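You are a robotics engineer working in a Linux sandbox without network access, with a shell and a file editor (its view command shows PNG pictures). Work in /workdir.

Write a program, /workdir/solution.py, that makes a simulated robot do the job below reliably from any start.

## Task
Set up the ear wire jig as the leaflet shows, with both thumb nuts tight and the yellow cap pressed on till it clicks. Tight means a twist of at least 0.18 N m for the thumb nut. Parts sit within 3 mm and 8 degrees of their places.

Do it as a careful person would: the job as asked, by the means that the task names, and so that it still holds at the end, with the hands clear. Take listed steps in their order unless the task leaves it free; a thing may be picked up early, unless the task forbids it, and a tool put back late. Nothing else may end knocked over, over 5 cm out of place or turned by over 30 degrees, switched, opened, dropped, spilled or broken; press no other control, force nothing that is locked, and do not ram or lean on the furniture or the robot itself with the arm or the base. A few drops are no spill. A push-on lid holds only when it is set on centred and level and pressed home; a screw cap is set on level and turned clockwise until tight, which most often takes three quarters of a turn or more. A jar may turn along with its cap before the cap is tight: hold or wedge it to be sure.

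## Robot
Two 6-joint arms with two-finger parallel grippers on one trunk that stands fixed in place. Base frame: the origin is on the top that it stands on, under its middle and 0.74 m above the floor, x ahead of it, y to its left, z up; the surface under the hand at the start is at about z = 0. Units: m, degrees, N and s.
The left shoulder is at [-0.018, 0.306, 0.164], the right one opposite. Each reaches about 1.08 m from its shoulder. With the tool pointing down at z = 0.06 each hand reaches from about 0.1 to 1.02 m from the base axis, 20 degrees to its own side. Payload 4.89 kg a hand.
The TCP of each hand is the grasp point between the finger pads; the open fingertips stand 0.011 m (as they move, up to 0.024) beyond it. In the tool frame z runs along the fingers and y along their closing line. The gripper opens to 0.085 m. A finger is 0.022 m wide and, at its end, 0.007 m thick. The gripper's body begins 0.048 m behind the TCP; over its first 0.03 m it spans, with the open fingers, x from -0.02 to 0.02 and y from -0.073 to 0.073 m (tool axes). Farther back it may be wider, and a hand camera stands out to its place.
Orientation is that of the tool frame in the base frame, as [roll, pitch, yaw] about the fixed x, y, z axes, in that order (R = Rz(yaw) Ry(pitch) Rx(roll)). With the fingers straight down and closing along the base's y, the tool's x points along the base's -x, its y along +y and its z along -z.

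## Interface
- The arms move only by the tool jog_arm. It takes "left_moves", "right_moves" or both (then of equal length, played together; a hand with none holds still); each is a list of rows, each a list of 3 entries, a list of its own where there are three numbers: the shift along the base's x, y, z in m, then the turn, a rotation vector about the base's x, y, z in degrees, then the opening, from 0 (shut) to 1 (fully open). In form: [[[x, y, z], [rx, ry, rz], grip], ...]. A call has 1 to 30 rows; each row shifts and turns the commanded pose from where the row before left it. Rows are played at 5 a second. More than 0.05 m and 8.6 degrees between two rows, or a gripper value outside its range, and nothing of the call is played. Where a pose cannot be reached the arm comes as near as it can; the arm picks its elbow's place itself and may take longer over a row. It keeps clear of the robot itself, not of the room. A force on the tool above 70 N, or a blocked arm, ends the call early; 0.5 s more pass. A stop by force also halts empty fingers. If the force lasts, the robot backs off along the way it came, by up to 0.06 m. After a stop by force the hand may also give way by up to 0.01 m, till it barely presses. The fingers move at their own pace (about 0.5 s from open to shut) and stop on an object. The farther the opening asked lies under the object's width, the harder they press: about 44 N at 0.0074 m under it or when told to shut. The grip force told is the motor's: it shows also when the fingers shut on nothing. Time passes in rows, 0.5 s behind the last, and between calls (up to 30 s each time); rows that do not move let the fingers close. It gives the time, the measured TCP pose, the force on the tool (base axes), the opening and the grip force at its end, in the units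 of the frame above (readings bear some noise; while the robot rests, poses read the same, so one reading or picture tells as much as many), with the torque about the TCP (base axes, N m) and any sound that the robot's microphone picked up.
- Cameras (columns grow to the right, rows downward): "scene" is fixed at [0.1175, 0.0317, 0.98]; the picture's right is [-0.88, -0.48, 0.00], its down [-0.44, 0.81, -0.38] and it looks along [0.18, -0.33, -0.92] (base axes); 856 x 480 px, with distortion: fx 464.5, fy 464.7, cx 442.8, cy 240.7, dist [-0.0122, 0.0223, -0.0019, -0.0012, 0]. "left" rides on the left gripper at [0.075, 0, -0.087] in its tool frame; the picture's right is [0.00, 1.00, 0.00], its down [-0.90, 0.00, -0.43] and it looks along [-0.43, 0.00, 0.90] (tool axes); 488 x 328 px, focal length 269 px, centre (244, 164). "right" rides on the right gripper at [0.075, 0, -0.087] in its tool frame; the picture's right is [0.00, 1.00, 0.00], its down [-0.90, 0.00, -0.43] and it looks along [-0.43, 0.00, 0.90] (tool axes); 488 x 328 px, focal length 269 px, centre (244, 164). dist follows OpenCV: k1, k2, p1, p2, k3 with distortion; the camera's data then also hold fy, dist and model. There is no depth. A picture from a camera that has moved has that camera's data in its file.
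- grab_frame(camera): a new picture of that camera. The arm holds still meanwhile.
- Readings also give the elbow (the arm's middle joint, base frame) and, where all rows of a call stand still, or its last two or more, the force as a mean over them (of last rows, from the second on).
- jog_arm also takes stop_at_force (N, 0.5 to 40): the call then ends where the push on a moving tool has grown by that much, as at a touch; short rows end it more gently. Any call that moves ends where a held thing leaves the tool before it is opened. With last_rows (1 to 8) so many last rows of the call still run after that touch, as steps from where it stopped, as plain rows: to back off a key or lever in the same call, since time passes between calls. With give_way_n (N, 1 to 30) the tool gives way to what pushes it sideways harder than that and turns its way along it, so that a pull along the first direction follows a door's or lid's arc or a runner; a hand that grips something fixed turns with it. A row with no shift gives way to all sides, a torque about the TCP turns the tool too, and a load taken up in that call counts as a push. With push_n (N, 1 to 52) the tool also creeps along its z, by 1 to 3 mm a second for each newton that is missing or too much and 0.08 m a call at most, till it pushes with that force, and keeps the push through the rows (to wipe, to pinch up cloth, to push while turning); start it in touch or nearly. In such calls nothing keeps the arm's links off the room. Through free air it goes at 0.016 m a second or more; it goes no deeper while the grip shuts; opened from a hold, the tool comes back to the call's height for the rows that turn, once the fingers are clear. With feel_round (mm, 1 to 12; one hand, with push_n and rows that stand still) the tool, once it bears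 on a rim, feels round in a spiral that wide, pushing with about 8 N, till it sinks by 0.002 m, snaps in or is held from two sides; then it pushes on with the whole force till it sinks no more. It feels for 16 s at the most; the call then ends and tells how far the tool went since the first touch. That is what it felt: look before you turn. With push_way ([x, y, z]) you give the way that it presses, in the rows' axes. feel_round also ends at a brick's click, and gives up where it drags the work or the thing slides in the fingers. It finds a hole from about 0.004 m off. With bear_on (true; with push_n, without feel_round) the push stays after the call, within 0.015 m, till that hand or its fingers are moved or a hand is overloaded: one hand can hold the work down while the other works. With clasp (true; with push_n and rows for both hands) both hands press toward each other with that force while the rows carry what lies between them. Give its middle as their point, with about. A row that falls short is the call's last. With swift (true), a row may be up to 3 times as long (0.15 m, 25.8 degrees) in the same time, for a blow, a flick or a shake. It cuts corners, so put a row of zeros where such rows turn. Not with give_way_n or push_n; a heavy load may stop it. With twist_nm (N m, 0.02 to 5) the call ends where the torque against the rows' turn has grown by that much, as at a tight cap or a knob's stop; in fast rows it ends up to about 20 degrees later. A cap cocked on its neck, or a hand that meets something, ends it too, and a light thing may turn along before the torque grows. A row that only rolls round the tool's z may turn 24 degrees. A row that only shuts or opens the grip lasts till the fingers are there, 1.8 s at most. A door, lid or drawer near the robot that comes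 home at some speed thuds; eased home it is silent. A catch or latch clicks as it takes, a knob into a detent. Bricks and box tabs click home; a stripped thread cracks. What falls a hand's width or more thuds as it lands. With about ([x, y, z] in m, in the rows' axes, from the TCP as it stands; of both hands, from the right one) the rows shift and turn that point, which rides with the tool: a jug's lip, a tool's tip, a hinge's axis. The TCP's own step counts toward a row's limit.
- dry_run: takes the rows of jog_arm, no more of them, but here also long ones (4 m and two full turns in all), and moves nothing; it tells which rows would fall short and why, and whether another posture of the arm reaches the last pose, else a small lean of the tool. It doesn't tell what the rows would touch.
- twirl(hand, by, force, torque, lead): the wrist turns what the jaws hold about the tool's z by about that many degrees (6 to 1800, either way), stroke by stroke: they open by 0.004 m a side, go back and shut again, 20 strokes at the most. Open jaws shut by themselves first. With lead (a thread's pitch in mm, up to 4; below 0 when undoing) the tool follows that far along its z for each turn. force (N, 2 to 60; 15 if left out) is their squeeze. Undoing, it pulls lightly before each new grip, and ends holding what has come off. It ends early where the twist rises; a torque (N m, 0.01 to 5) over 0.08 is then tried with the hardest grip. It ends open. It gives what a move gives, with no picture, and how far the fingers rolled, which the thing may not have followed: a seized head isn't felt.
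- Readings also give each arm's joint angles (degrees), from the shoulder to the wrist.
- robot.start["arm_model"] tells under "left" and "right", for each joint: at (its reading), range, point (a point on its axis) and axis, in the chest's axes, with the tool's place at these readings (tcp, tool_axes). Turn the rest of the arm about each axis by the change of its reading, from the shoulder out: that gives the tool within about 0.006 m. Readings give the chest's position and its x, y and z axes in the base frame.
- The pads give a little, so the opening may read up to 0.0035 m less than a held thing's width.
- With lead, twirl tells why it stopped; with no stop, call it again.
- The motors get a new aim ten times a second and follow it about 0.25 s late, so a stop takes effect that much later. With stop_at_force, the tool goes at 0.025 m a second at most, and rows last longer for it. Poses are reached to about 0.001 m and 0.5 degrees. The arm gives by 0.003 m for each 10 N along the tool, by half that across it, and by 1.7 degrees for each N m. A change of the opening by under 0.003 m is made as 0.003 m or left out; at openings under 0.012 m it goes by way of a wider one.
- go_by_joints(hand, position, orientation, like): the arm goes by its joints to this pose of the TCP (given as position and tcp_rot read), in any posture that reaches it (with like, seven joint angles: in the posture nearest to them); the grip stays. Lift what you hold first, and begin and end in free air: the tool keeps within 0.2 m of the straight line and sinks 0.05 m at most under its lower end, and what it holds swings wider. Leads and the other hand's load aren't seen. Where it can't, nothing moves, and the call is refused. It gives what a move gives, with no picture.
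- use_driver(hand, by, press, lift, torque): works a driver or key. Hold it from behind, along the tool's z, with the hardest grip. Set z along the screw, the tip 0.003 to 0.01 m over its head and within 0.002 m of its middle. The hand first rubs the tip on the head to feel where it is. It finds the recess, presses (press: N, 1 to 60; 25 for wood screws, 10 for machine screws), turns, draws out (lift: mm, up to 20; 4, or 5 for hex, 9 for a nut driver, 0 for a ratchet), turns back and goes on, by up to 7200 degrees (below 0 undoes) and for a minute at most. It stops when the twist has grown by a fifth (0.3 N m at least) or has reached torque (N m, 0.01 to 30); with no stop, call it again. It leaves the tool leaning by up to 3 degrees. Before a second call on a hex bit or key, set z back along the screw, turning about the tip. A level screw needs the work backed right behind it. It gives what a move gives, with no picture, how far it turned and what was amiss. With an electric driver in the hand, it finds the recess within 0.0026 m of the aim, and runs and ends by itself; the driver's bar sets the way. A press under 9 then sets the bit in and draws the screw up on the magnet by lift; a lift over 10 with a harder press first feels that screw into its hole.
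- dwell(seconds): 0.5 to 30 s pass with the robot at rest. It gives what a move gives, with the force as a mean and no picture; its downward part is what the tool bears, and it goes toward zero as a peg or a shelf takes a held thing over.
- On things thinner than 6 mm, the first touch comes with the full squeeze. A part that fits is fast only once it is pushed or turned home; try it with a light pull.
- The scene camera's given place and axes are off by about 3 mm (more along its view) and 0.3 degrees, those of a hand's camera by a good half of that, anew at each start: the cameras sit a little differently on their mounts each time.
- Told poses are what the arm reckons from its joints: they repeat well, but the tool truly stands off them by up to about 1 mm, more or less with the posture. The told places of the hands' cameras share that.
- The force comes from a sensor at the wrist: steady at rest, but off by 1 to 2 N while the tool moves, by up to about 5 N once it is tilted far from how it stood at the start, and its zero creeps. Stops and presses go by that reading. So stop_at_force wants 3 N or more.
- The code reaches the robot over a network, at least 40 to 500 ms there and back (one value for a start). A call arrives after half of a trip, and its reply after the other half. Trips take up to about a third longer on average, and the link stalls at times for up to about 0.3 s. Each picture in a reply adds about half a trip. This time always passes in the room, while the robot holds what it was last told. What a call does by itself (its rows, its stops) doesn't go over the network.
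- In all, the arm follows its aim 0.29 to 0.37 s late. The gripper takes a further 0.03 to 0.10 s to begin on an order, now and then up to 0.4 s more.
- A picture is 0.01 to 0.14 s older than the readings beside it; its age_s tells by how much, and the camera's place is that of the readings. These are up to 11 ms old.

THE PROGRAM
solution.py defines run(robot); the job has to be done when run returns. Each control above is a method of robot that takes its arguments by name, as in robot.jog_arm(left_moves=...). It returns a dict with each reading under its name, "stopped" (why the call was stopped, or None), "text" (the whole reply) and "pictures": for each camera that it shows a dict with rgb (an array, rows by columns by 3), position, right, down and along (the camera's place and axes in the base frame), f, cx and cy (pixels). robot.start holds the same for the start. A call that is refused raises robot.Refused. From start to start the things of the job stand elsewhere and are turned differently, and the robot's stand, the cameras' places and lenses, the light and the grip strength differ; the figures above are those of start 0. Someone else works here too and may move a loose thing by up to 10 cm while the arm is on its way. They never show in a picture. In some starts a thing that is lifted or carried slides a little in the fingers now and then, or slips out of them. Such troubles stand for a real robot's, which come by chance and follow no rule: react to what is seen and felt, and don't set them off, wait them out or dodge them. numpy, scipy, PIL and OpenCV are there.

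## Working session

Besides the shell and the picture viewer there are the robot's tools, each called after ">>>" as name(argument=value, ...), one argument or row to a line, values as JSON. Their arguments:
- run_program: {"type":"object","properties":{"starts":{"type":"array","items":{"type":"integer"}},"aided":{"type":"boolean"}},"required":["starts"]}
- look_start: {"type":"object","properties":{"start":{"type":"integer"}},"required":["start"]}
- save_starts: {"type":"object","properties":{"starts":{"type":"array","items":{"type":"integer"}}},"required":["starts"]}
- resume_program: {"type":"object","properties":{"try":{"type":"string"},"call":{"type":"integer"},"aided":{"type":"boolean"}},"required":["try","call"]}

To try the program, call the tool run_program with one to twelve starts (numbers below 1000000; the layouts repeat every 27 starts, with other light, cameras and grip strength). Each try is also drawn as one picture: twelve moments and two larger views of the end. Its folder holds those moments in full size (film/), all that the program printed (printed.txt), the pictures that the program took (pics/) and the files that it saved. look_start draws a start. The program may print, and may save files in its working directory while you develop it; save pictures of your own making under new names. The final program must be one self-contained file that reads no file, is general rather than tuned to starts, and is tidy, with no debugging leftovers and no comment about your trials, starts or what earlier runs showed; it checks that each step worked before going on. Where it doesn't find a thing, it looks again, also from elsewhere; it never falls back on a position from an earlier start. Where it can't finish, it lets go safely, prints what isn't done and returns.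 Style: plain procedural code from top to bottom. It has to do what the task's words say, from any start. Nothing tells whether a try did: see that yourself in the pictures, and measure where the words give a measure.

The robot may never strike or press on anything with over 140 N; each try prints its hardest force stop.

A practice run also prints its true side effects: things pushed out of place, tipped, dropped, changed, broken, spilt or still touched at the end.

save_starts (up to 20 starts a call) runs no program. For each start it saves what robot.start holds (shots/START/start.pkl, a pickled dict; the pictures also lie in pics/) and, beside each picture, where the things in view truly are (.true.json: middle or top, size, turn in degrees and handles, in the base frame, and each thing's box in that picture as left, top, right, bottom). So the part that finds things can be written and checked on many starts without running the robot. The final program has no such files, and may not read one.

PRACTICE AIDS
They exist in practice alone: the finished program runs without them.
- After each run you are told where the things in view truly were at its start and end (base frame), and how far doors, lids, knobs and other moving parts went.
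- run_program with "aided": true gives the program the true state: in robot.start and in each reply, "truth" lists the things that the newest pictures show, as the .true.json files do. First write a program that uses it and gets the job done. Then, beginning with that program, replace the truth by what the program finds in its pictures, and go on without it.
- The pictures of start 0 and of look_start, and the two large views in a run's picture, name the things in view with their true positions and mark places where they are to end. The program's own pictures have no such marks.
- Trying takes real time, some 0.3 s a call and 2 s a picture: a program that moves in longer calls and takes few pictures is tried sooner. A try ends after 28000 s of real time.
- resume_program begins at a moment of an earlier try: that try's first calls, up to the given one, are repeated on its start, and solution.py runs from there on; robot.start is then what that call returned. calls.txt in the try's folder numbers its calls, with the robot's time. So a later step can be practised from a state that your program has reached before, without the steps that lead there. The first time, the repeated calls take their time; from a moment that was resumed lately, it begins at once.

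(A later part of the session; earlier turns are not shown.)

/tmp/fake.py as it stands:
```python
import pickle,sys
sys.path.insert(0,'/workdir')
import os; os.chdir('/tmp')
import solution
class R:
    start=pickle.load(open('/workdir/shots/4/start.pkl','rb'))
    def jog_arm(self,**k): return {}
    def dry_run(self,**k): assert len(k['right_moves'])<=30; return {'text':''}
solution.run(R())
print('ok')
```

```bash
cd /workdir && cat dev/src/e_* dev/src/f_* dev/src/g_* dev/collect.py
```

```text
# ---------------------------------------------------------------- the hand camera


def pixels(view, points):
    """Where points lie in a view, in array coordinates."""
    local = (points - view["eye"][:3, 3]) @ view["eye"][:3, :3]
    return view["f"] * local[..., :2] / np.maximum(local[..., 2:], 0.01) + view["centre"]


def rays_through(view, at):
    flat = (np.asarray(at, float) - view["centre"]) / view["f"]
    return flat @ view["eye"][:3, :2].T + view["eye"][:3, 2]


def on_level(view, at, height):
    """The points at a height that are seen at these pixels."""
    rays = rays_through(view, at)
    return view["eye"][:3, 3] + rays * (height - view["eye"][2, 3]) / np.minimum(rays[..., 2:], -1e-6)


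def sample(image, at, mode=cv2.INTER_NEAREST):
    """An image's values at rows of pixels; zero outside of it."""
    return cv2.remap(image, np.float32(at), None, mode)


def arm_solids(T):
    """The arm's links as round solids, a little larger than they are."""
    solids = []
    for a, b, radius in arm_at(joints_for(T)[0])[1][:6]:
        middle = pose(*(a + b) / 2)
        middle[:3, :3] = np.linalg.svd([b - a])[2][::-1].T
        solids.append((middle, np.array([radius, radius, length(b - a) / 2 + radius]) + 0.008, True))
    return solids


def make_view(s, picture):
    """A picture with its camera's pose and a mask of where the hand is not in the way."""
    told = pose(*picture["position"])
    told[:3, :3] = Rotation.from_matrix(np.c_[picture["right"], picture["down"], picture["along"]]).as_matrix()
    view = dict(told=told, eye=told @ s["mount"], f=picture["f"], tool=s["tool"],
                centre=np.array([picture["cx"], picture["cy"]]) - 0.5,
                image=cv2.GaussianBlur(np.float32(picture["rgb"]), (0, 0), 0.6),
                open=np.ones(picture["rgb"].shape[:2], np.uint8),
                screens=arm_solids(s["tool"]) + PEDESTAL + TRUNK)
    balls = hand_balls(s["width"])
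    rim = np.vstack([np.eye(3), -np.eye(3)])
    for side, (near, far) in itertools.product((-1, 1), ((-0.026, 1), (-0.08, -0.005))):
        some = balls[(side * balls[:, 1] >= 0) & (balls[:, 2] > near) & (balls[:, 2] < far)]
        at = pixels(view, apply(s["tool"], (some[:, None, :3] + some[:, None, 3:] * rim).reshape(-1, 3)))
        cv2.fillConvexPoly(view["open"], cv2.convexHull(np.int32(np.round(at))), 0)
    return view


def snap(s):
    return make_view(s, s["robot"].grab_frame(camera="right")["pictures"]["right"])


def look_at(s, point, away, lean=0, side=None, yaw=None, unlike=()):
    """Take a picture of a point from about that far away, and lean degrees off straight above.

    Where it can, the camera stands on the given side of the point (a bearing in degrees), with the
    tool at the given yaw, and sees the point from another direction than the views in unlike did.
    """
    stands = [(0, 0)] + list(itertools.product((15, 28, 40), range(0, 360, 30)))
    leans, sides, yaws, aways = np.array([(*stand, turn, away * more) for stand in stands
                                          for turn in range(0, 360, 30) for more in (1, 1.3)]).T
    bearing = np.radians(sides)
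    tipped = Rotation.from_rotvec(leans[:, None] * np.c_[-np.sin(bearing), np.cos(bearing), 0 * bearing], degrees=True)
    toward = tipped.apply(UP)
    T = np.tile(np.eye(4), (len(leans), 1, 1))
    T[:, :3, :3] = (tipped * Rotation.from_euler("yz", np.c_[0 * yaws + 199, yaws], degrees=True)).as_matrix()
    T[:, :3, 3] = point + aways[:, None] * toward - T[:, :3, :3] @ CAMERA_AT
    cost = length((joints_for(T)[0] - joints_for(s["aim"])[0]) * JOINT_WEIGHTS)
    cost += np.abs(leans - lean) / 25 + 3 * (aways / away - 1)
    for wanted, offered in ((side, sides), (yaw, yaws)):
        if wanted is not None:
            cost += np.abs((offered - wanted + 180) % 360 - 180) / 30
    for view in unlike:
        cost += np.maximum(0, 1 - angle_between(toward, view["eye"][:3, 3] - point) / 35) * 4
    screens = PEDESTAL + TRUNK + s["room"][1:] + s["leaflet"]
    for spot in apply(pose(*point), [(0, 0, 0), (0.02, 0, 0), (-0.02, 0, 0), (0, 0.02, 0), (0, -0.02, 0)]):
        cost += first_hit(screens, spot, toward) < aways
    for some in np.array_split(np.argsort(cost), 15):
        hand, arm = clearance(s, T[some], max(s["opening"], s["width"]), obstacles(s) + [CLUTTER], s["held"])
        for i in some[(hand > 0.02) & (arm > 0.008)][:8]:
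            if first_hit(arm_solids(T[i]), point, toward[i:i + 1])[0] > aways[i] and travel(s, T[i]):
                return snap(s)
    raise Trouble("there is no way to get a look")


def outline(solids, bores, eye, spacing=0.002):
    """Points and tangents along the edges of solids and of their bores that are seen from the eye."""
    points, tangents = [], []

    def line(a, b):
        count = int(length(b - a) / spacing) + 1
        points.append(a + (b - a) * (np.arange(count)[:, None] + 0.5) / count)
        tangents.append(np.tile(unit(b - a), (count, 1)))

    def ring(T, radius, z):
        a = np.linspace(0, 2 * np.pi, max(12, int(2 * np.pi * radius / spacing)), endpoint=False)
        points.append(apply(T, np.c_[radius * np.cos(a), radius * np.sin(a), z + 0 * a]))
        tangents.append(np.c_[-np.sin(a), np.cos(a), 0 * a] @ T[:3, :3].T)

    for T, half, is_round in solids:
        if is_round:
            x, y, _ = (eye - T[:3, 3]) @ T[:3, :3]
            for sign in (-1, 1):
                ring(T, half[0], sign * half[2])
                if np.hypot(x, y) > half[0]:
                    a = np.arctan2(y, x) + sign * np.arccos(half[0] / np.hypot(x, y))
                    line(*apply(T, [(np.cos(a), np.sin(a), z) * half for z in (-1, 1)]))
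        else:
            for axis, u, v in itertools.product(range(3), (-1, 1), (-1, 1)):
                line(*apply(T, np.roll([[-1, u, v], [1, u, v]], axis, 1) * half))
    for x, y, radius, z in bores:
        ring(shifted(np.eye(4), [x * MM, y * MM, 0]), radius * MM, z * MM)
    points, tangents = np.vstack(points), np.vstack(tangents)
    rays = unit(points - eye)
    aside = 0.003 * unit(np.cross(rays, tangents))
    depths = first_hit(solids, eye, np.array([rays, rays + aside, rays - aside]))
    joint = sum(distance(solid, points) < 0.002 for solid in solids) > 1
    seen = (depths[0] > length(points - eye) - 0.0005) & (np.abs((rays * tangents).sum(1)) < 0.96)
    seen &= ~joint | np.isinf(depths[1:]).any(0)
    return points[seen], tangents[seen]


def nearest_edges(view, points, tangents, reach):
    """For outline points: the picture's normals, how far along them an edge lies, and its strength."""
    at = pixels(view, points)
    normals = unit(pixels(view, points + 1e-4 * tangents) - at) @ [[0, -1], [1, 0]]
    steps = np.arange(-reach - 1, reach + 1.1, 0.5)
    profile = sample(view["image"], at[:, None] + steps[:, None] * normals[:, None], cv2.INTER_CUBIC)
    slope = length(profile[:, 2:] - profile[:, :-2])
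    before, here, after = slope[:, :-2], slope[:, 1:-1], slope[:, 2:]
    peaks = here * (here > before) * (here >= after) * np.exp(-0.85 * (steps[2:-2] / reach) ** 2)
    best = np.arange(len(at)), peaks.argmax(1)
    bend = np.minimum(before[best] - 2 * here[best] + after[best], -1e-6)
    return normals, steps[2:-2][best[1]] + 0.25 * (before[best] - after[best]) / bend, peaks[best]


def in_sight(view, points, screens=(), margin=4):
    """Which points are in the picture, with neither the robot nor one of the screens before them."""
    around = margin * np.array([(0, 0), (1, 0), (-1, 0), (0, 1), (0, -1)])
    eye = view["eye"][:3, 3]
    clear = first_hit(view["screens"] + list(screens), eye, unit(points - eye)) > length(points - eye) - 0.001
    return clear & sample(view["open"], pixels(view, points)[:, None] + around).all(1)


def sighting(view, edges, T, reach, screens):
    """Compare an outline with a view.

    For the points with an edge nearby: how they move across it as the shape and the camera shift
    and turn, how far off it they are, and their normals.  Last, how many points are in sight.
    """
    axes, eye = view["eye"][:3, :3], view["eye"][:3, 3]
    points, tangents = edges(apply(inverse(T), eye))
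    points, tangents = apply(T, points), tangents @ T[:3, :3].T
    seen = in_sight(view, points, screens, reach + 1.5)
    normals, misses, strength = nearest_edges(view, points, tangents, reach)
    local = (points - eye) @ axes
    slope = np.c_[normals, -(normals * local[:, :2]).sum(1) / local[:, 2]] * view["f"] / local[:, 2:]
    push = slope @ axes.T
    slopes = np.c_[push, np.cross(points - T[:3, 3], push), -slope, -np.cross(local, slope)]
    used = seen & (strength > 4)
    return slopes[used], misses[used], normals[used], seen.sum()


def solve(slopes, misses, guess, reach):
    """Least squares for unknowns of about unit size, with ever less weight on outliers."""
    for scale in np.geomspace(reach, 0.3 * reach, 4):
        weighted = slopes.T / (1 + ((misses - slopes @ guess) / scale) ** 2)
        guess = np.linalg.solve(weighted @ slopes + np.eye(len(guess)), weighted @ misses)
    return guess


def fit(views, edges, T, spread, reaches, screens=(), mount_spread=np.zeros(6)):
    """Move a shape, and perhaps the camera on its mount, till its outline lies on the pictures' edges.

    edges(eye) gives the outline in the shape's frame.  The spreads tell how far off each of three
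    shifts and three turns may be.  Returns the pose, the mount's change, and the share of the
    outline that has an edge under it.
    """
    spreads = np.r_[spread, mount_spread]
    change, found, mount = np.zeros(12), T, np.eye(4)
    for reach in reaches:
        sightings = [sighting(dict(view, eye=view["eye"] @ mount), edges, found, reach, screens) for view in views]
        if not any(len(misses) for _, misses, _, _ in sightings):
            return found, mount, 0.0
        slopes = np.vstack([each[0] for each in sightings]) * spreads
        misses = np.concatenate([each[1] for each in sightings]) + slopes @ change
        before, change = change, solve(slopes, misses, change, reach)
        step, mount = nudge((change * spreads)[:6]), nudge((change * spreads)[6:])
        found = shifted(T, step[:3, 3])
        found[:3, :3] = step[:3, :3] @ T[:3, :3]
    on_edge = 0
    for slopes, misses, normals, _ in sightings:
        # Each view may be off by a pixel of its own, as the arm's poses are.
        misses = misses - slopes * spreads @ (change - before)
        shift = solve(normals, misses, np.zeros(2), reaches[-1])
        on_edge += (np.abs(misses - normals @ shift / max(1, length(shift))) < 0.6).sum()
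    return found, mount, on_edge / sum(each[3] for each in sightings)


# ---------------------------------------------------------------- finding the jig and its leaflet

LEVEL = np.array([0.01, 0.01, 0, 0, 0, 0.1])


def plate_edges(eye):
    """The rim of the plate's top and the rims of its holes."""
    points, tangents = outline([PLATE], [(x, y, 4.2, 20) for x, y in HOLES.values()], eye, 0.006)
    top = points[:, 2] > PLATE_TOP - 1e-6
    return points[top], tangents[top]


def match_plate(view):
    """The jig's pose that suits a view best, and how well: the plate's rim and holes seen from above."""
    grain, half = 0.002, 70
    x, y = np.mgrid[-0.02:0.8:grain, -1.1:0.3:grain]
    at = pixels(view, np.dstack([x, y, 0 * x + PLATE_TOP]))
    above = np.log(sample(view["image"], at, cv2.INTER_LINEAR) + 10)
    shown = cv2.erode(sample(view["open"], at), np.ones((11, 11)))
    rims = np.minimum(length(np.dstack([cv2.Sobel(above, -1, 1, 0), cv2.Sobel(above, -1, 0, 1)])), 0.6) * shown
    pits = np.minimum(cv2.morphologyEx(above.mean(2), cv2.MORPH_BLACKHAT, np.ones((7, 7))), 0.6) * shown
    x, y = np.mgrid[-half:half + 1, -half:half + 1] * grain
    best = 0, np.eye(4)
    for yaw in range(-30, 31, 2):
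        spots = apply(pose(yaw=-yaw), np.dstack([x, y, 0 * x]))[..., :2]
        beyond = (np.abs(spots) - PLATE[1][:2]).max(2)
        off_hole = np.min([length(spots - np.array(hole) * MM) for hole in HOLES.values()], 0)
        score = 0
        for image, on, off in ((rims, np.abs(beyond) < 0.002, np.abs(beyond + 0.006) < 0.002),
                               (pits, off_hole < 0.004, np.abs(off_hole - 0.008) < 0.002)):
            score = score + cv2.filter2D(image, -1, np.float32(on / on.sum() - off / off.sum()))
        row, column = np.unravel_index(score.argmax(), score.shape)
        if score.max() > best[0]:
            best = score.max(), pose(row * grain - 0.02, column * grain - 1.1, yaw=yaw)
    return fit([view], plate_edges, best[1], LEVEL + [0, 0, 0.003, 0, 0, 0], (3, 2, 1.5))[::2]


def set_jig(s, T):
    s["jig"] = T
    s["room"] = placed(T, [BENCH] + WALLS)
    s["fixtures"] = placed(T, [PLATE, RACK] + POSTS + LUGS)


def clear_the_stage(s):
    """Lift both hands, and put the left one aside."""
    start = s["robot"].start
    left = pose(*start["left_position"], *start["left_tcp_rot"])
    raised = pose(0.42, left[1, 3], 0.42) @ DOWN
    way = [left] + straight(left, raised, 0.04) + straight(raised, pose(0.42, 0.5, 0.42) @ DOWN, 0.045)
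    for first in range(0, len(way) - 1, 30):
        if s["robot"].jog_arm(left_moves=rows_through(way[first:first + 31], FULLY_OPEN))["stopped"]:
            raise Trouble("the left arm could not be put aside")
    move(s, straight(s["aim"], shifted(s["aim"], max(0, 0.42 - s["aim"][2, 3]) * UP), 0.03))


def find_jig(s):
    """Look for the plate from high up, from one place after another."""
    for x, y in ((0.33, -0.42), (0.3, -0.25), (0.3, -0.55), (0.3, -0.05)):
        if travel(s, pose(x, y, 0.4, pitch=12) @ DOWN):
            T, support = match_plate(snap(s))
            if support > 0.55:
                return set_jig(s, shifted(T, -T[2, 3] * UP))
    raise Trouble("the jig's plate was not found")


def calibrate(s):
    """Find how the camera sits on its mount, from views of the plate with the hand turned all ways."""
    middle = apply(s["jig"], [0, 0, PLATE_TOP])
    views = [look_at(s, middle, away, lean, yaw=yaw) for away, lean, yaw in
             ((0.24, 15, -150), (0.2, 15, -80), (0.27, 0, -10), (0.2, 15, 50), (0.24, 15, 120))]
    T, mount, support = fit(views, plate_edges, s["jig"], LEVEL + [0, 0, 0.0002, 0, 0, 0], (8, 6, 4, 3, 2, 1.5, 1.5),
                            placed(s["jig"], POSTS), [0.003] * 3 + [0.006] * 3)
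    if support < 0.5:
        raise Trouble("the plate does not look like the jig's")
    s["mount"] = s["mount"] @ mount
    set_jig(s, T)
    return [dict(view, eye=view["told"] @ s["mount"]) for view in views]


def leaflet_edges(eye):
    points, tangents = outline([LEAFLET], [], eye, 0.02)
    return points[points[:, 2] > -1e-6], tangents[points[:, 2] > -1e-6]


def find_leaflet(s):
    """Find where the leaflet leans, by its being whiter than what is round it."""
    view = look_at(s, apply(s["jig"], [0.22, 0, 0.07]), 0.42, 40, side=180, yaw=0)
    white = np.log(cv2.morphologyEx(view["image"][..., 2], cv2.MORPH_CLOSE, np.ones((5, 5))) + 10)
    points, tangents = leaflet_edges(UP)
    inward = np.cross(UP, tangents)
    inward *= np.sign(((LEAFLET[0][:3, 3] - points) * inward).sum(1))[:, None]
    shifts = apply(s["jig"], np.mgrid[0.1:0.3:0.005, -0.18:0.18:0.007, 0:1].reshape(3, -1).T)
    best = -np.inf, None
    for yaw in range(-30, 31, 2):
        T = pose(pitch=-LEAFLET_LEAN, yaw=yaw)
        at = [pixels(view, shifts[:, None] + apply(T, points + side * inward)) for side in (0.009, -0.009)]
        step = np.clip(sample(white, at[0]) - sample(white, at[1]), -0.15, 0.15)
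        scores = (step * sample(view["open"], at[0]) * sample(view["open"], at[1])).sum(1)
        if scores.max() > best[0]:
            best = scores.max(), shifted(T, shifts[scores.argmax()])
    T = fit([view], leaflet_edges, best[1], LEVEL / 2, (4, 3, 2))[0]
    s["leaflet"] = placed(T, [LEAFLET_ROOM]) + placed(T @ pose(pitch=LEAFLET_LEAN), [LEAFLET_STAND])
    return view


# ---------------------------------------------------------------- finding the parts

RESTING = np.array([0.003, 0.003, 0.0003, 0.01, 0.01, 0.2])
LEANING = np.array([0.003, 0.003, 0.003, 0.2, 0.2, 0.2])


def thing_at(kind, T, score=1.0):
    return dict(kind=kind, pose=T, solids=placed(T, KINDS[kind]["solids"]), score=score)


def middle_of(thing):
    return thing["solids"][0][0][:3, 3]


def grown(solids, by):
    return [(T, half + by, is_round) for T, half, is_round in solids]


def paint(s, view):
    """Add masks to a view: where loose parts can show, the bare bench, and each of the parts' colours."""
    height, width = view["open"].shape
    rays = rays_through(view, np.mgrid[1.5:width:4, 1.5:height:4].T)
    screens = view["screens"] + s["leaflet"] + s["room"][1:] + sum((t["solids"] for t in s["seated"]), [])
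    bench, fixtures, screens = (first_hit(solids, view["eye"][:3, 3], rays)
                                for solids in (s["room"][:1], s["fixtures"], screens))
    for name, mask in (("free", np.minimum(bench, fixtures) < screens), ("bare", bench < np.minimum(fixtures, screens))):
        mask = cv2.resize(np.uint8(mask), (width, height), interpolation=cv2.INTER_NEAREST)
        view[name] = cv2.erode(mask & view["open"], np.ones((7, 7)))
    image = cv2.GaussianBlur(view["image"], (0, 0), 0.6) + 2
    if view["bare"].sum() > 10000:
        s["bench colour"] = np.median(image[view["bare"] > 0], axis=0)
    red, green, blue = np.moveaxis(image / s["bench colour"], 2, 0)
    light = (red + green + blue) / 3
    metre = view["f"] / view["eye"][2, 3]

    def against(operation, size):
        return light / cv2.morphologyEx(light, operation, np.ones((int(size * metre) | 1,) * 2))

    pit = against(cv2.MORPH_CLOSE, 0.009) < 0.62
    grey = (green > 0.72 * red) & (blue > 0.72 * green) & (blue < 1.6 * red)
    view["colours"] = {name: np.uint8(mask) & view["free"] for name, mask in dict(
        blue=(blue > 1.7 * red) & (blue > 0.25),
        red=green < 0.55 * red,
        gold=(blue < np.interp(light, [1.1, 1.6], [0.63, 0.88]) * green) & (green > 0.62 * red) & ~pit,
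        black=grey & (against(cv2.MORPH_CLOSE, 0.028) < 0.55),
        white=grey & (blue > 0.97 * red) & (light > 0.5) & (against(cv2.MORPH_OPEN, 0.028) > 1.24)).items()}


def likeness(s, thing, views):
    """How well the views show a thing's colour just where it would be: 0 to 1, None if it is out of sight."""
    kind, body = KINDS[thing["kind"]], thing["solids"][:1]
    top = middle_of(thing)[2] + (np.abs(body[0][0][2, :3]) * body[0][1]).max()
    scores, weights = [], []
    for view in views:
        eye = view["eye"][:3, 3]
        if not sample(view["free"], pixels(view, middle_of(thing))[None, None]):
            continue
        across = np.linalg.svd([middle_of(thing) - eye])[2][1:] * (length(body[0][1]) + 0.004)
        spots = middle_of(thing) + np.mgrid[-1:1:40j, -1:1:40j].T @ across
        at, rays = pixels(view, spots), spots - eye
        depth, around = first_hit(body, eye, rays), first_hit(grown(body, 0.004), eye, rays) < np.inf
        inside = depth < np.inf
        hits = eye + np.where(inside, depth, 0)[..., None] * rays
        counted = around & (sample(view["free"], at) > 0) & ~(inside & (first_hit(s["fixtures"][:2], eye, rays) < depth))
        share = (counted & inside).sum() / inside.sum()
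        if kind["colour"] == "white":
            counted &= ~inside | (hits[..., 2] > top - 0.003)
        for x, y, radius, z in kind["bores"]:
            inside &= length(hits - apply(thing["pose"], np.array([x, y, z]) * MM)) > radius * MM
        if share > 0.5:
            coloured = sample(view["colours"][kind["colour"]], at) > 0
            scores.append((counted & inside & coloured).sum() / max(1, (counted & (inside | coloured)).sum()))
            if kind["pinned"] and abs(thing["pose"][2, 2]) < 0.5:
                glint = sample(view["colours"]["white"], pixels(view, apply(thing["pose"], PIN_MIDDLE))[None])
                scores[-1] *= 0.7 + 0.3 * min(1, 2 * glint.mean())
            weights.append(share ** 2 / length(middle_of(thing) - eye))
    return np.average(scores, weights=weights) if scores else None


def part_edges(kind):
    drawing = KINDS[kind]
    return lambda eye: outline(drawing["solids"], drawing["bores"], eye, 0.0015 if drawing["round"] else 0.003)


def refined(s, thing, views, spread=RESTING, reaches=(4, 2.5, 1.5)):
    """A thing fitted to the edges in the nearest views, and scored by its edges and its colour."""
    views = [view for view in views if in_sight(view, middle_of(thing)[None], s["room"] + s["leaflet"])[0]]
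    views = sorted(views, key=lambda view: length(view["eye"][:3, 3] - middle_of(thing)))[:4]
    T, _, support = fit(views, part_edges(thing["kind"]), thing["pose"], spread, reaches, s["fixtures"][:2])
    thing = thing_at(thing["kind"], T)
    return dict(thing, score=np.sqrt(support * (likeness(s, thing, views) or 0)))


def rests(kind, yaws):
    """The poses in which a part can rest on a level top at z = 0."""
    if KINDS[kind]["round"]:
        turns = [pose(), pose(pitch=180)] + [pose(pitch=90, yaw=yaw) for yaw in yaws]
    else:
        turns = [pose(roll=roll, yaw=yaw) for roll in (0, 90, -90) for yaw in yaws]
    return [shifted(T, -part_balls(kind, T)[:, 2].min() * UP) for T in turns]


def level_under(s, point):
    solids = s["fixtures"][:2] + sum((thing["solids"] for thing in s["seated"]), [])
    return max(0.0, 0.1 - first_hit(solids, np.r_[point[:2], 0.1], -UP[None])[0])


def identify(s, view, spots, colour, views):
    """The part and pose that best explain the spots of one colour in a view, going by all the views."""
    flat = on_level(view, spots, 0.01)[:, :2]
    x, y = np.linalg.eigh(np.cov(flat.T))[1][:, 1]
    heading, extent = np.degrees(np.arctan2(y, x)), np.ptp(flat @ [x, y])
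    guesses = []
    for kind, drawing in KINDS.items():
        if drawing["colour"] != colour or not 0.3 < extent / (2 * length(drawing["solids"][0][1])) < 2.5:
            continue
        for T in rests(kind, heading + (np.arange(0, 360, 30) if drawing["round"] else np.r_[-5:6:5, 175:186:5])):
            body = (T @ drawing["solids"][0][0])[:3, 3]
            upright = T[2, 2] > 0.9
            for level, sunk in ((0, 0), (PLATE_TOP, 0), (PLATE_TOP, 0.014), (0.032, 0)):
                middle = on_level(view, spots.mean(0), level - sunk + body[2] * (2 if colour == "white" else 1))
                if abs(level_under(s, middle) - level) < 0.004 and (not sunk or upright and drawing["pinned"]):
                    guess = thing_at(kind, shifted(T, np.r_[middle[:2] - body[:2], level - sunk]))
                    guesses.append(guess)
    for some, least in (([view], 0.4), (views, 0.3)):
        scores = np.array([likeness(s, guess, some) or 0 for guess in guesses])
        guesses = [guesses[i] for i in np.argsort(-scores) if scores[i] > max(least, scores.max() - 0.2)]
    found = [refined(s, guess, views) for guess in guesses[:12]]
    return max(found, key=lambda thing: thing["score"] + 0.04 * thing["pose"][2, 2], default=None)


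def patches(s, views):
    """The patches of colour in the views, as (view, pixels, colour), the best seen first."""
    found = []
    for view in views:
        inner = cv2.erode(view["free"], np.ones((5, 5)), borderValue=0)
        for colour, mask in view["colours"].items():
            count, labels, stats, centres = cv2.connectedComponentsWithStats(
                cv2.morphologyEx(mask, cv2.MORPH_OPEN, np.ones((3, 3))))
            for label in range(1, count):
                place = on_level(view, centres[label], 0.01)
                depth = (place - view["eye"][:3, 3]) @ view["eye"][:3, 2]
                if stats[label, 4] * (depth / view["f"]) ** 2 > 9e-5 and length(place - s["jig"][:3, 3]) < 0.56:
                    spots = np.argwhere(labels == label)
                    rank = length(place - view["eye"][:3, 3]) + (not inner[tuple(spots.T)].all())
                    found.append((rank + 2 * (colour in ("black", "white")), view, spots[:, ::-1], colour))
    return [patch[1:] for patch in sorted(found, key=lambda patch: patch[0])]


def covers(things, view, spots):
    solids = grown(sum((thing["solids"] for thing in things), []), 0.003)
    rays = rays_through(view, spots[::len(spots) // 50 + 1])
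    return (first_hit(solids, view["eye"][:3, 3], rays) < np.inf).mean() > 0.6


def take_stock(s, views):
    """Bring the list of loose things up to date with new views.  What is no part is kept as a stranger."""
    for view in views:
        paint(s, view)
    scores = [likeness(s, thing, views) for thing in s["loose"]]
    s["loose"] = [thing for thing, score in zip(s["loose"], scores) if score is None or score > 0.3]
    s["strangers"] = [thing for thing in s["strangers"]
                      if not any(in_sight(view, middle_of(thing)[None], margin=40)[0] for view in views)]
    unknown = []
    for view, spots, colour in patches(s, views):
        if not covers(s["loose"], view, spots):
            thing = identify(s, view, spots, colour, views)
            if thing and thing["score"] > 0.5:
                rivals = [other for other in s["loose"]
                          if min(distance(solid, middle_of(thing)) for solid in other["solids"]) < 0.004]
                if all(thing["score"] > other["score"] for other in rivals):
                    s["loose"] = without(s["loose"], rivals) + [thing]
            elif colour != "white" and view["bare"][tuple(spots.T[::-1])].mean() > 0.9:
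                unknown.append((view, spots))
    for view, spots in unknown:
        (x, y), size, yaw = cv2.minAreaRect(np.float32(on_level(view, spots, 0.008)[:, :2] / MM))
        if min(size) > 12 and not covers(s["loose"] + s["strangers"], view, spots):
            s["strangers"].append(dict(solids=[(pose(x * MM, y * MM, 0.007, yaw=yaw), np.r_[size, 14] * MM / 2, False)]))


def run(robot):
    s=dict(robot=robot,room=[],leaflet=[],fixtures=[],loose=[],strangers=[],seated=[],held=None,opening=0.085,mount=np.eye(4))
    note(s,robot.start); s['aim']=s['tool']
    clear_the_stage(s); find_jig(s); find_leaflet(s); log('leaflet',xyz(s['leaflet'][1][0]))
    calibrate(s); log('mount',xyz(s['mount']))
    for x,y in [(0.1,0.3),(0.1,0.1),(0.1,-0.1),(0.1,-0.3),(-0.16,-0.3),(-0.16,-0.1),(-0.16,0.1),(-0.16,0.3)]:
        try: look_at(s,apply(s['jig'],[x,y,0.01]),0.3)
        except Trouble as e: log('T',e)
    T={}
    for v in _views:
        tr=v['truth']
        if isinstance(tr,dict): tr=tr.get('things') or sum([x['things'] if isinstance(x,dict) else x for x in tr.values()],[])
        for t in tr or []:
            if t['name'] in KINDS: T[(t['name'],tuple(np.round(t['centre'],2)))]=t
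    for t in sorted(T.values(),key=lambda t:-np.arctan2(t['centre'][1]+0.42,t['centre'][0]-0.06)):
        try: look_at(s,np.array(t['centre']),0.19,28)
        except Trouble as e: log('T',e)
```

View /workdir/start0/pics/000_scene.png

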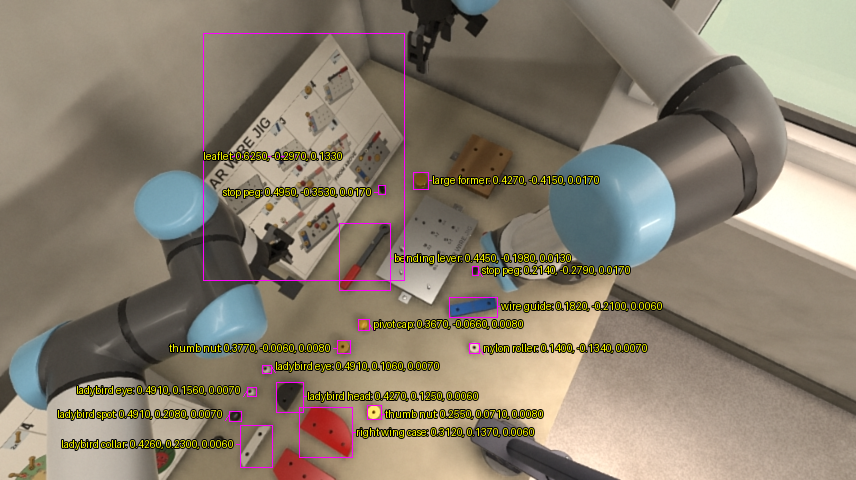

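```bash
cd /workdir && cat dev/t_survey.py dev/fake.py dev/mont.py; ls runs/008_start19 runs/008_start19/pics; ls runs/012_start27; ls shots | head -40
```

```text
exec(open('/workdir/dev/lib.py').read())
def centre(t):
    P=part_balls(t['kind'],np.eye(4))[:,:3];return apply(t['pose'],(P.min(0)+P.max(0))/2)
def report(s,T):
    out=[];used=set();lo=1
    for t in T:
        if t['name'] not in KINDS: continue
        c=[(length(centre(u)-t['centre']),i) for i,u in enumerate(s['loose']) if u['kind']==t['name']]
        d,i=min(c,default=(9,0))
        if d>0.02: out.append(f"MISS {t['name']} {t['centre']} t{t['tilt']}");continue
        u=s['loose'][i];used.add(i);tilt=angle_between(u['pose'][:3,2],UP);lo=min(lo,u['score'])
        if d>0.003 or abs(tilt-t['tilt'])>15 or u['score']<0.65: out.append(f"off {t['name']} {d*1000:.1f} tilt {tilt:.0f}/{t['tilt']} {u['score']:.2f}")
    for i,u in enumerate(s['loose']):
        if i not in used:
            t=min(T,key=lambda t:length(centre(u)-t['centre']))
            out.append(f"FALSE {u['kind']} {u['score']:.2f} "+(t['name'] if length(centre(u)-t['centre'])<0.03 else str(xyz(inverse(s['jig'])@u['pose'])[:3].round())))
    return f'low {lo:.2f} strangers {len(s["strangers"])} '+'; '.join(out)
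if __name__=='__main__':
  for k in (map(int,sys.argv[1:]) if sys.argv[1:] else range(27)):
    s,V,T=dataset(DATA[k]);t=time.time();take_stock(s,V[2:15]);print(k,f'{time.time()-t:.0f}s',report(s,T),flush=True)
# kinematic stand-in: follows rows exactly, gives a fixed picture
import pickle,sys,os,numpy as np
from scipy.spatial.transform import Rotation as Rot
os.makedirs('/tmp/fake',exist_ok=True);os.chdir('/tmp/fake')
G={};exec(compile(open('/workdir/solution.py').read(),'/workdir/solution.py','exec'),G)
n=int(sys.argv[1])
class R:
    Refused=KeyError
    start=pickle.load(open(f'/workdir/shots/{n}/start.pkl','rb'))
    r=dict(start)
    def jog_arm(self,right_moves=(),**k):
        r=self.r;assert len(right_moves)<=30
        for d,t,g in right_moves:
            assert np.linalg.norm(d)<=0.05 and np.linalg.norm(t)<=8.6,(d,t)
            r['right_position']=(np.array(r['right_position'])+d).round(5).tolist();r['right_opening']=g*.085
            r['right_tcp_rot']=(Rot.from_rotvec(t,degrees=True)*Rot.from_euler('xyz',r['right_tcp_rot'],degrees=True)).as_euler('xyz',degrees=True).round(2).tolist()
        r['clock']+=0.2*len(right_moves)+0.8
        return r
    def dry_run(self,**k): assert len(k['right_moves'])<=30; return {'text':''}
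    def grab_frame(self,camera): return dict(pictures=self.start['pictures'],truth=[dict(name='stop peg',centre=[0.2,-0.42,0.02])])
OFFY=[0,-.05,-.3,0,-.3,0,0,0,-.1,-.3,-.2,-.2,0,-.15,0,-.1,0,-.2,-.3,-.05,0,-.2,-.35,-.05,0,-.2,0]
J=G['pose'](.331-.05*(n in(15,22)),-.28+OFFY[n])
G['match_plate']=lambda v:(J,1.0)
f=G['fit']
def fit(v,e,T,*a):
    f(v,e,T,*a)
    return (J@G['pose'](.17,pitch=-61.5) if e is G['leaflet_edges'] else T),np.eye(4),1.0
G['fit']=fit
G['run'](R())
import sys,cv2,numpy as np
def mont(files,out,cols,scale=1.0,label=True):
    ims=[]
    for f in files:
        im=cv2.imread(f) if isinstance(f,str) else f
        im=cv2.resize(im,None,fx=scale,fy=scale,interpolation=cv2.INTER_CUBIC if scale>1 else cv2.INTER_AREA)
        if label and isinstance(f,str): cv2.putText(im,f[-30:],(3,12),0,0.4,(0,255,255),1)
        ims.append(im)
    h=max(i.shape[0] for i in ims);w=max(i.shape[1] for i in ims)
    rows=(len(ims)+cols-1)//cols
    M=np.zeros((rows*h,cols*w,3),np.uint8)
    for k,i in enumerate(ims): M[k//cols*h:k//cols*h+i.shape[0],k%cols*w:k%cols*w+i.shape[1]]=i
    cv2.imwrite(out,M)
if __name__=='__main__':
    mont(sys.argv[4:],sys.argv[1],int(sys.argv[2]),float(sys.argv[3]))
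runs/008_start19:
calls.txt
film
film.png
log.txt
pics
printed.txt
solution.py

runs/008_start19/pics:
000_left.json
000_left.png
000_right.json
000_right.png
000_scene.json
000_scene.png
014_right.json
014_right.png
028_right.json
028_right.png
030_right.json
030_right.png
033_right.json
033_right.png
036_right.json
036_right.png
039_right.json
039_right.png
048_right.json
048_right.png
050_right.json
050_right.png
053_right.json
053_right.png
056_right.json
056_right.png
059_right.json
059_right.png
067_right.json
067_right.png
078_right.json
078_right.png
094_right.json
094_right.png
101_right.json
101_right.png
calls.txt
film
film.png
log.txt
pics
printed.txt
solution.py
views.pkl
0
1
10
11
12
13
14
15
16
17
18
19
2
20
21
22
23
24
25
26
27
28
29
3
30
31
32
33
34
35
36
37
38
39
4
5
6
7
8
9
```

```bash
cd /workdir && cut -c1-330 runs/008_start19/log.txt | head -130; python dev/mont.py /tmp/m.png 4 0.8 runs/008_start19/pics/0[2-9]*_right.png runs/008_start19/pics/101_right.png
```

```text
grip [-1.1 -0.2  1.2] z 0.0277 [-179.8, 0.0, 108.3] [-0.2, 0.4, 0.1] [-0.06, -0.03, 0.0] 0.0239 21.3 15.2 []
lift [-1.5 -0.2  0.5] z 0.1005 [-179.8, 0.0, 108.3] [0.3, 0.6, -1.0] [-0.1, 0.05, 0.0] 0.0239 21.0 16.4 []
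hover [-0.7 -0.8  0.8] z 0.0753 [-179.7, 0.1, 179.7] [-0.3, 0.1, -0.8] [-0.01, -0.06, 0.01] 0.0239 20.0 20.1 []
down [ 0.1 -0.3 16. ] z 0.0595 [-179.7, 0.0, 179.7] [-0.1, 0.1, 0.7] [0.0, -0.02, 0.0] 0.0239 20.8 23.9 ["stopped in row 14 (right hand): the force on the tool changed by as much as was asked; the commanded pose now lies on the row's line, as far along as the tool got"]
feel [ -0.8   0.7 -12.6] z 0.0469 [-179.7, 0.1, -179.9] [-0.6, -0.2, 1.2] [0.0, -0.08, 0.0] 0.0239 20.9 29.8 ['the right tool went since the first touch: [-0.0011, 0.0009, -0.0125]', 'stopped in row 1 (right hand): it sank and bears again, or is held from two sides; the commanded pose is now the measured one']
open [-0.7  0.8  0. ] z 0.0469 [-179.7, 0.1, 180.0] [-0.2, 0.0, 0.9] [0.01, -0.03, 0.01] 0.0403 0.2 31.1 []
grip [-1.   0.3  0.4] z 0.0289 [-179.7, 0.1, -180.0] [-0.4, -0.2, 0.9] [-0.03, -0.06, 0.01] 0.0239 20.9 37.5 []
lift [-0.7  0.6  0.9] z 0.1009 [-179.8, 0.1, -180.0] [-0.2, -0.1, -0.4] [0.02, -0.04, -0.01] 0.0239 21.0 38.8 []
hover [-1.2  1.   0.6] z 0.0771 [-179.7, 0.1, -180.0] [0.1, 0.2, 0.4] [-0.02, 0.01, 0.01] 0.0239 20.5 41.1 []
down [-0.8  0.3  9.6] z 0.0671 [-179.7, 0.1, -180.0] [0.2, 0.1, 0.8] [-0.07, 0.01, 0.0] 0.0239 20.9 43.8 ["stopped in row 9 (right hand): the force on the tool changed by as much as was asked; the commanded pose now lies on the row's line, as far along as the tool got"]
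twirl [-0.1  0.4 -1.4] z 0.0657 [-179.5, 0.3, 179.9] [-0.1, -0.2, 0.1] [0.03, -0.02, 0.0] 0.0376 0.2 73.7 ['fingers rolled: 360.0', 'strokes: 4']
twirl [ 0.4  0.7 -4.5] z 0.0626 [179.7, 0.2, 40.5] [0.6, 0.0, 0.3] [-0.01, 0.08, 0.0] 0.0376 0.0 139.6 ['fingers rolled: 1040.0', 'strokes: 7']
twirl [ 0.5  0.4 -6.9] z 0.0602 [-179.2, 0.2, 176.8] [0.4, 0.3, 0.0] [-0.06, 0.04, -0.01] 0.0363 0.1 207.9 ['fingers rolled: 741.0', 'strokes: 7', 'stopped: the twist at the wrist rose to the torque asked for']
grip [0.  0.4 0.1] z 0.0286 [-179.3, 0.3, -179.8] [0.4, 0.5, 0.1] [-0.07, 0.05, 0.0] 0.0256 20.9 214.9 []
lift [-0.6 -0.1  0.3] z 0.1003 [-179.3, 0.2, -179.8] [0.4, -0.1, -0.7] [0.01, 0.07, -0.02] 0.0256 20.6 216.1 []
hover [-0.7  0.3  0.6] z 0.0771 [-179.3, 0.3, -179.8] [0.3, 0.3, -0.1] [-0.06, 0.04, 0.02] 0.0256 20.2 219.0 []
down [-0.6  0.5  9.1] z 0.0666 [-179.3, 0.2, -179.8] [-0.5, 0.2, 0.4] [-0.06, 0.06, -0.02] 0.0252 20.3 221.8 ["stopped in row 9 (right hand): the force on the tool changed by as much as was asked; the commanded pose now lies on the row's line, as far along as the tool got"]
twirl [-0.5  0.5 -1.4] z 0.0652 [-178.8, 0.6, -180.0] [0.2, -0.8, 0.0] [0.09, 0.03, -0.01] 0.0384 0.0 251.5 ['fingers rolled: 360.0', 'strokes: 4']
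twirl [-0.2  0.9 -4.7] z 0.0619 [178.7, 0.9, 40.5] [0.5, -0.4, 1.0] [0.05, 0.07, -0.01] 0.0376 0.0 317.3 ['fingers rolled: 1040.0', 'strokes: 7']
twirl [-0.2  0.4 -7.8] z 0.0588 [-179.1, -0.2, -149.6] [0.1, 0.1, 0.3] [-0.02, 0.02, 0.01] 0.0376 0.1 386.6 ['fingers rolled: 772.0', 'strokes: 7', 'stopped: the twist at the wrist rose to the torque asked for']
grip [-0.1 -0.4  0.1] z 0.0266 [-179.1, -0.5, 94.1] [0.1, 0.4, 1.1] [-0.04, 0.08, 0.01] 0.012 20.5 395.1 []
lift [-0.6 -0.5 -0.3] z 0.0997 [-179.0, -0.6, 94.1] [0.0, 0.6, -0.8] [-0.06, 0.01, 0.0] 0.012 20.5 396.3 []
hover [-0.7 -0.3  0.4] z 0.0719 [-179.1, -0.2, 89.8] [0.5, 0.8, -0.1] [-0.08, 0.07, 0.01] 0.012 21.0 399.0 []
down [-0.2  0.2  3.3] z 0.0468 [-179.2, -0.3, 89.8] [0.1, 0.4, 0.5] [-0.09, -0.03, 0.03] 0.012 21.0 404.1 ["stopped in row 19 (right hand): the force on the tool changed by as much as was asked; the commanded pose now lies on the row's line, as far along as the tool got"]
open [-0.3  0.2  0. ] z 0.0468 [-179.2, -0.3, 89.9] [0.3, 0.6, 1.1] [-0.09, 0.05, 0.0] 0.0304 0.1 405.4 []
grip [-1.7 -0.6 -0.2] z 0.0273 [-179.1, 0.0, 179.7] [0.8, -0.2, 1.1] [0.02, 0.11, -0.01] 0.0216 20.8 412.9 []
lift [-1.2 -0.2 -0.2] z 0.0998 [-179.1, -0.3, 179.7] [0.0, 0.5, 0.2] [-0.08, 0.0, -0.01] 0.0216 20.9 414.2 []
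hover [-0.7 -0.4  0.4] z 0.0729 [-179.1, -0.3, 179.7] [0.7, 0.7, 0.7] [-0.12, 0.1, 0.01] 0.0216 20.7 417.3 []
down [-1.3  0.3  4.1] z 0.0606 [-179.1, -0.3, 179.7] [-0.2, 0.7, 1.2] [-0.07, 0.05, 0.01] 0.0216 21.0 420.3 ["stopped in row 10 (right hand): the force on the tool changed by as much as was asked; the commanded pose now lies on the row's line, as far along as the tool got"]
push [-1.   0.3 -0.5] z 0.0601 [-179.1, -0.2, 179.7] [-3.8, 1.2, 14.6] [-0.06, 0.09, 0.01] 0.0212 20.9 422.4 []
push [-0.2  0.2 -4.1] z 0.0565 [-179.3, -0.1, 179.8] [-3.6, 1.3, 23.8] [0.1, 0.14, 0.03] 0.0212 20.7 424.4 []
push [-0.2  0.2 -4.2] z 0.0564 [-179.4, -0.1, 179.8] [-5.9, 0.7, 31.5] [0.15, 0.2, 0.08] 0.0212 20.5 426.5 []
push [-0.1  0.1 -4.1] z 0.0565 [-179.6, -0.2, 179.8] [-0.3, 0.2, 2.5] [-0.06, 0.06, 0.01] 0.0212 21.4 427.7 ['stops so far: 1, the hardest at 70 N', 'stopped in row 3 (right hand): the force on the tool passed its limit at 70 N (the readings are from after the stop); the commanded pose is now the measured one']
ease [-0.3  0.   0.4] z 0.0569 [-179.6, -0.1, 179.8] [0.4, 0.1, 0.8] [-0.04, 0.04, 0.0] 0.0212 20.8 428.8 ['stops so far: 1, the hardest at 70 N']
open [-0.5  0.   0. ] z 0.0565 [-179.6, -0.1, 179.8] [0.2, 0.1, 0.7] [-0.04, 0.02, 0.0] 0.0403 0.1 430.0 ['stops so far: 1, the hardest at 70 N']
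grip [-0.3  0.1  0.4] z 0.0279 [-179.7, -0.1, 179.8] [0.6, -0.1, 0.8] [-0.01, 0.09, 0.01] 0.0189 20.6 437.0 ['stops so far: 1, the hardest at 70 N']
lift [-0.5  0.1  0.7] z 0.1007 [-179.7, -0.1, 179.8] [0.8, 0.1, 0.9] [-0.03, 0.12, -0.01] 0.0189 20.7 438.2 ['stops so far: 1, the hardest at 70 N']
hover [-0.2  0.1  0.6] z 0.0791 [-179.5, -0.1, -90.1] [0.1, -0.1, 0.9] [-0.01, 0.01, 0.02] 0.0189 20.9 442.6 ['stops so far: 1, the hardest at 70 N']
down [-0.3 -0.  17.7] z 0.0742 [-179.5, -0.1, -90.1] [0.6, 0.2, 1.5] [-0.05, 0.05, 0.01] 0.0189 20.9 445.0 ['stops so far: 1, the hardest at 70 N', "stopped in row 7 (right hand): the force on the tool changed by as much as was asked; the commanded pose now lies on the row's line, as far along as the tool got"]
feel [-0.9  2.1 -0.4] z 0.0738 [-179.7, -0.4, -91.3] [-2.1, -1.6, 10.0] [-0.08, 0.1, -0.01] 0.0189 21.2 462.4 ['the right tool went since the first touch: [-0.0008, 0.0019, -0.0003]', 'stops so far: 1, the hardest at 70 N']
open [-0.9  2.2 -0.1] z 0.0737 [-179.7, -0.4, -91.3] [0.6, 0.0, 1.2] [-0.02, 0.07, 0.0] 0.0349 0.1 464.1 ['stops so far: 1, the hardest at 70 N']
```

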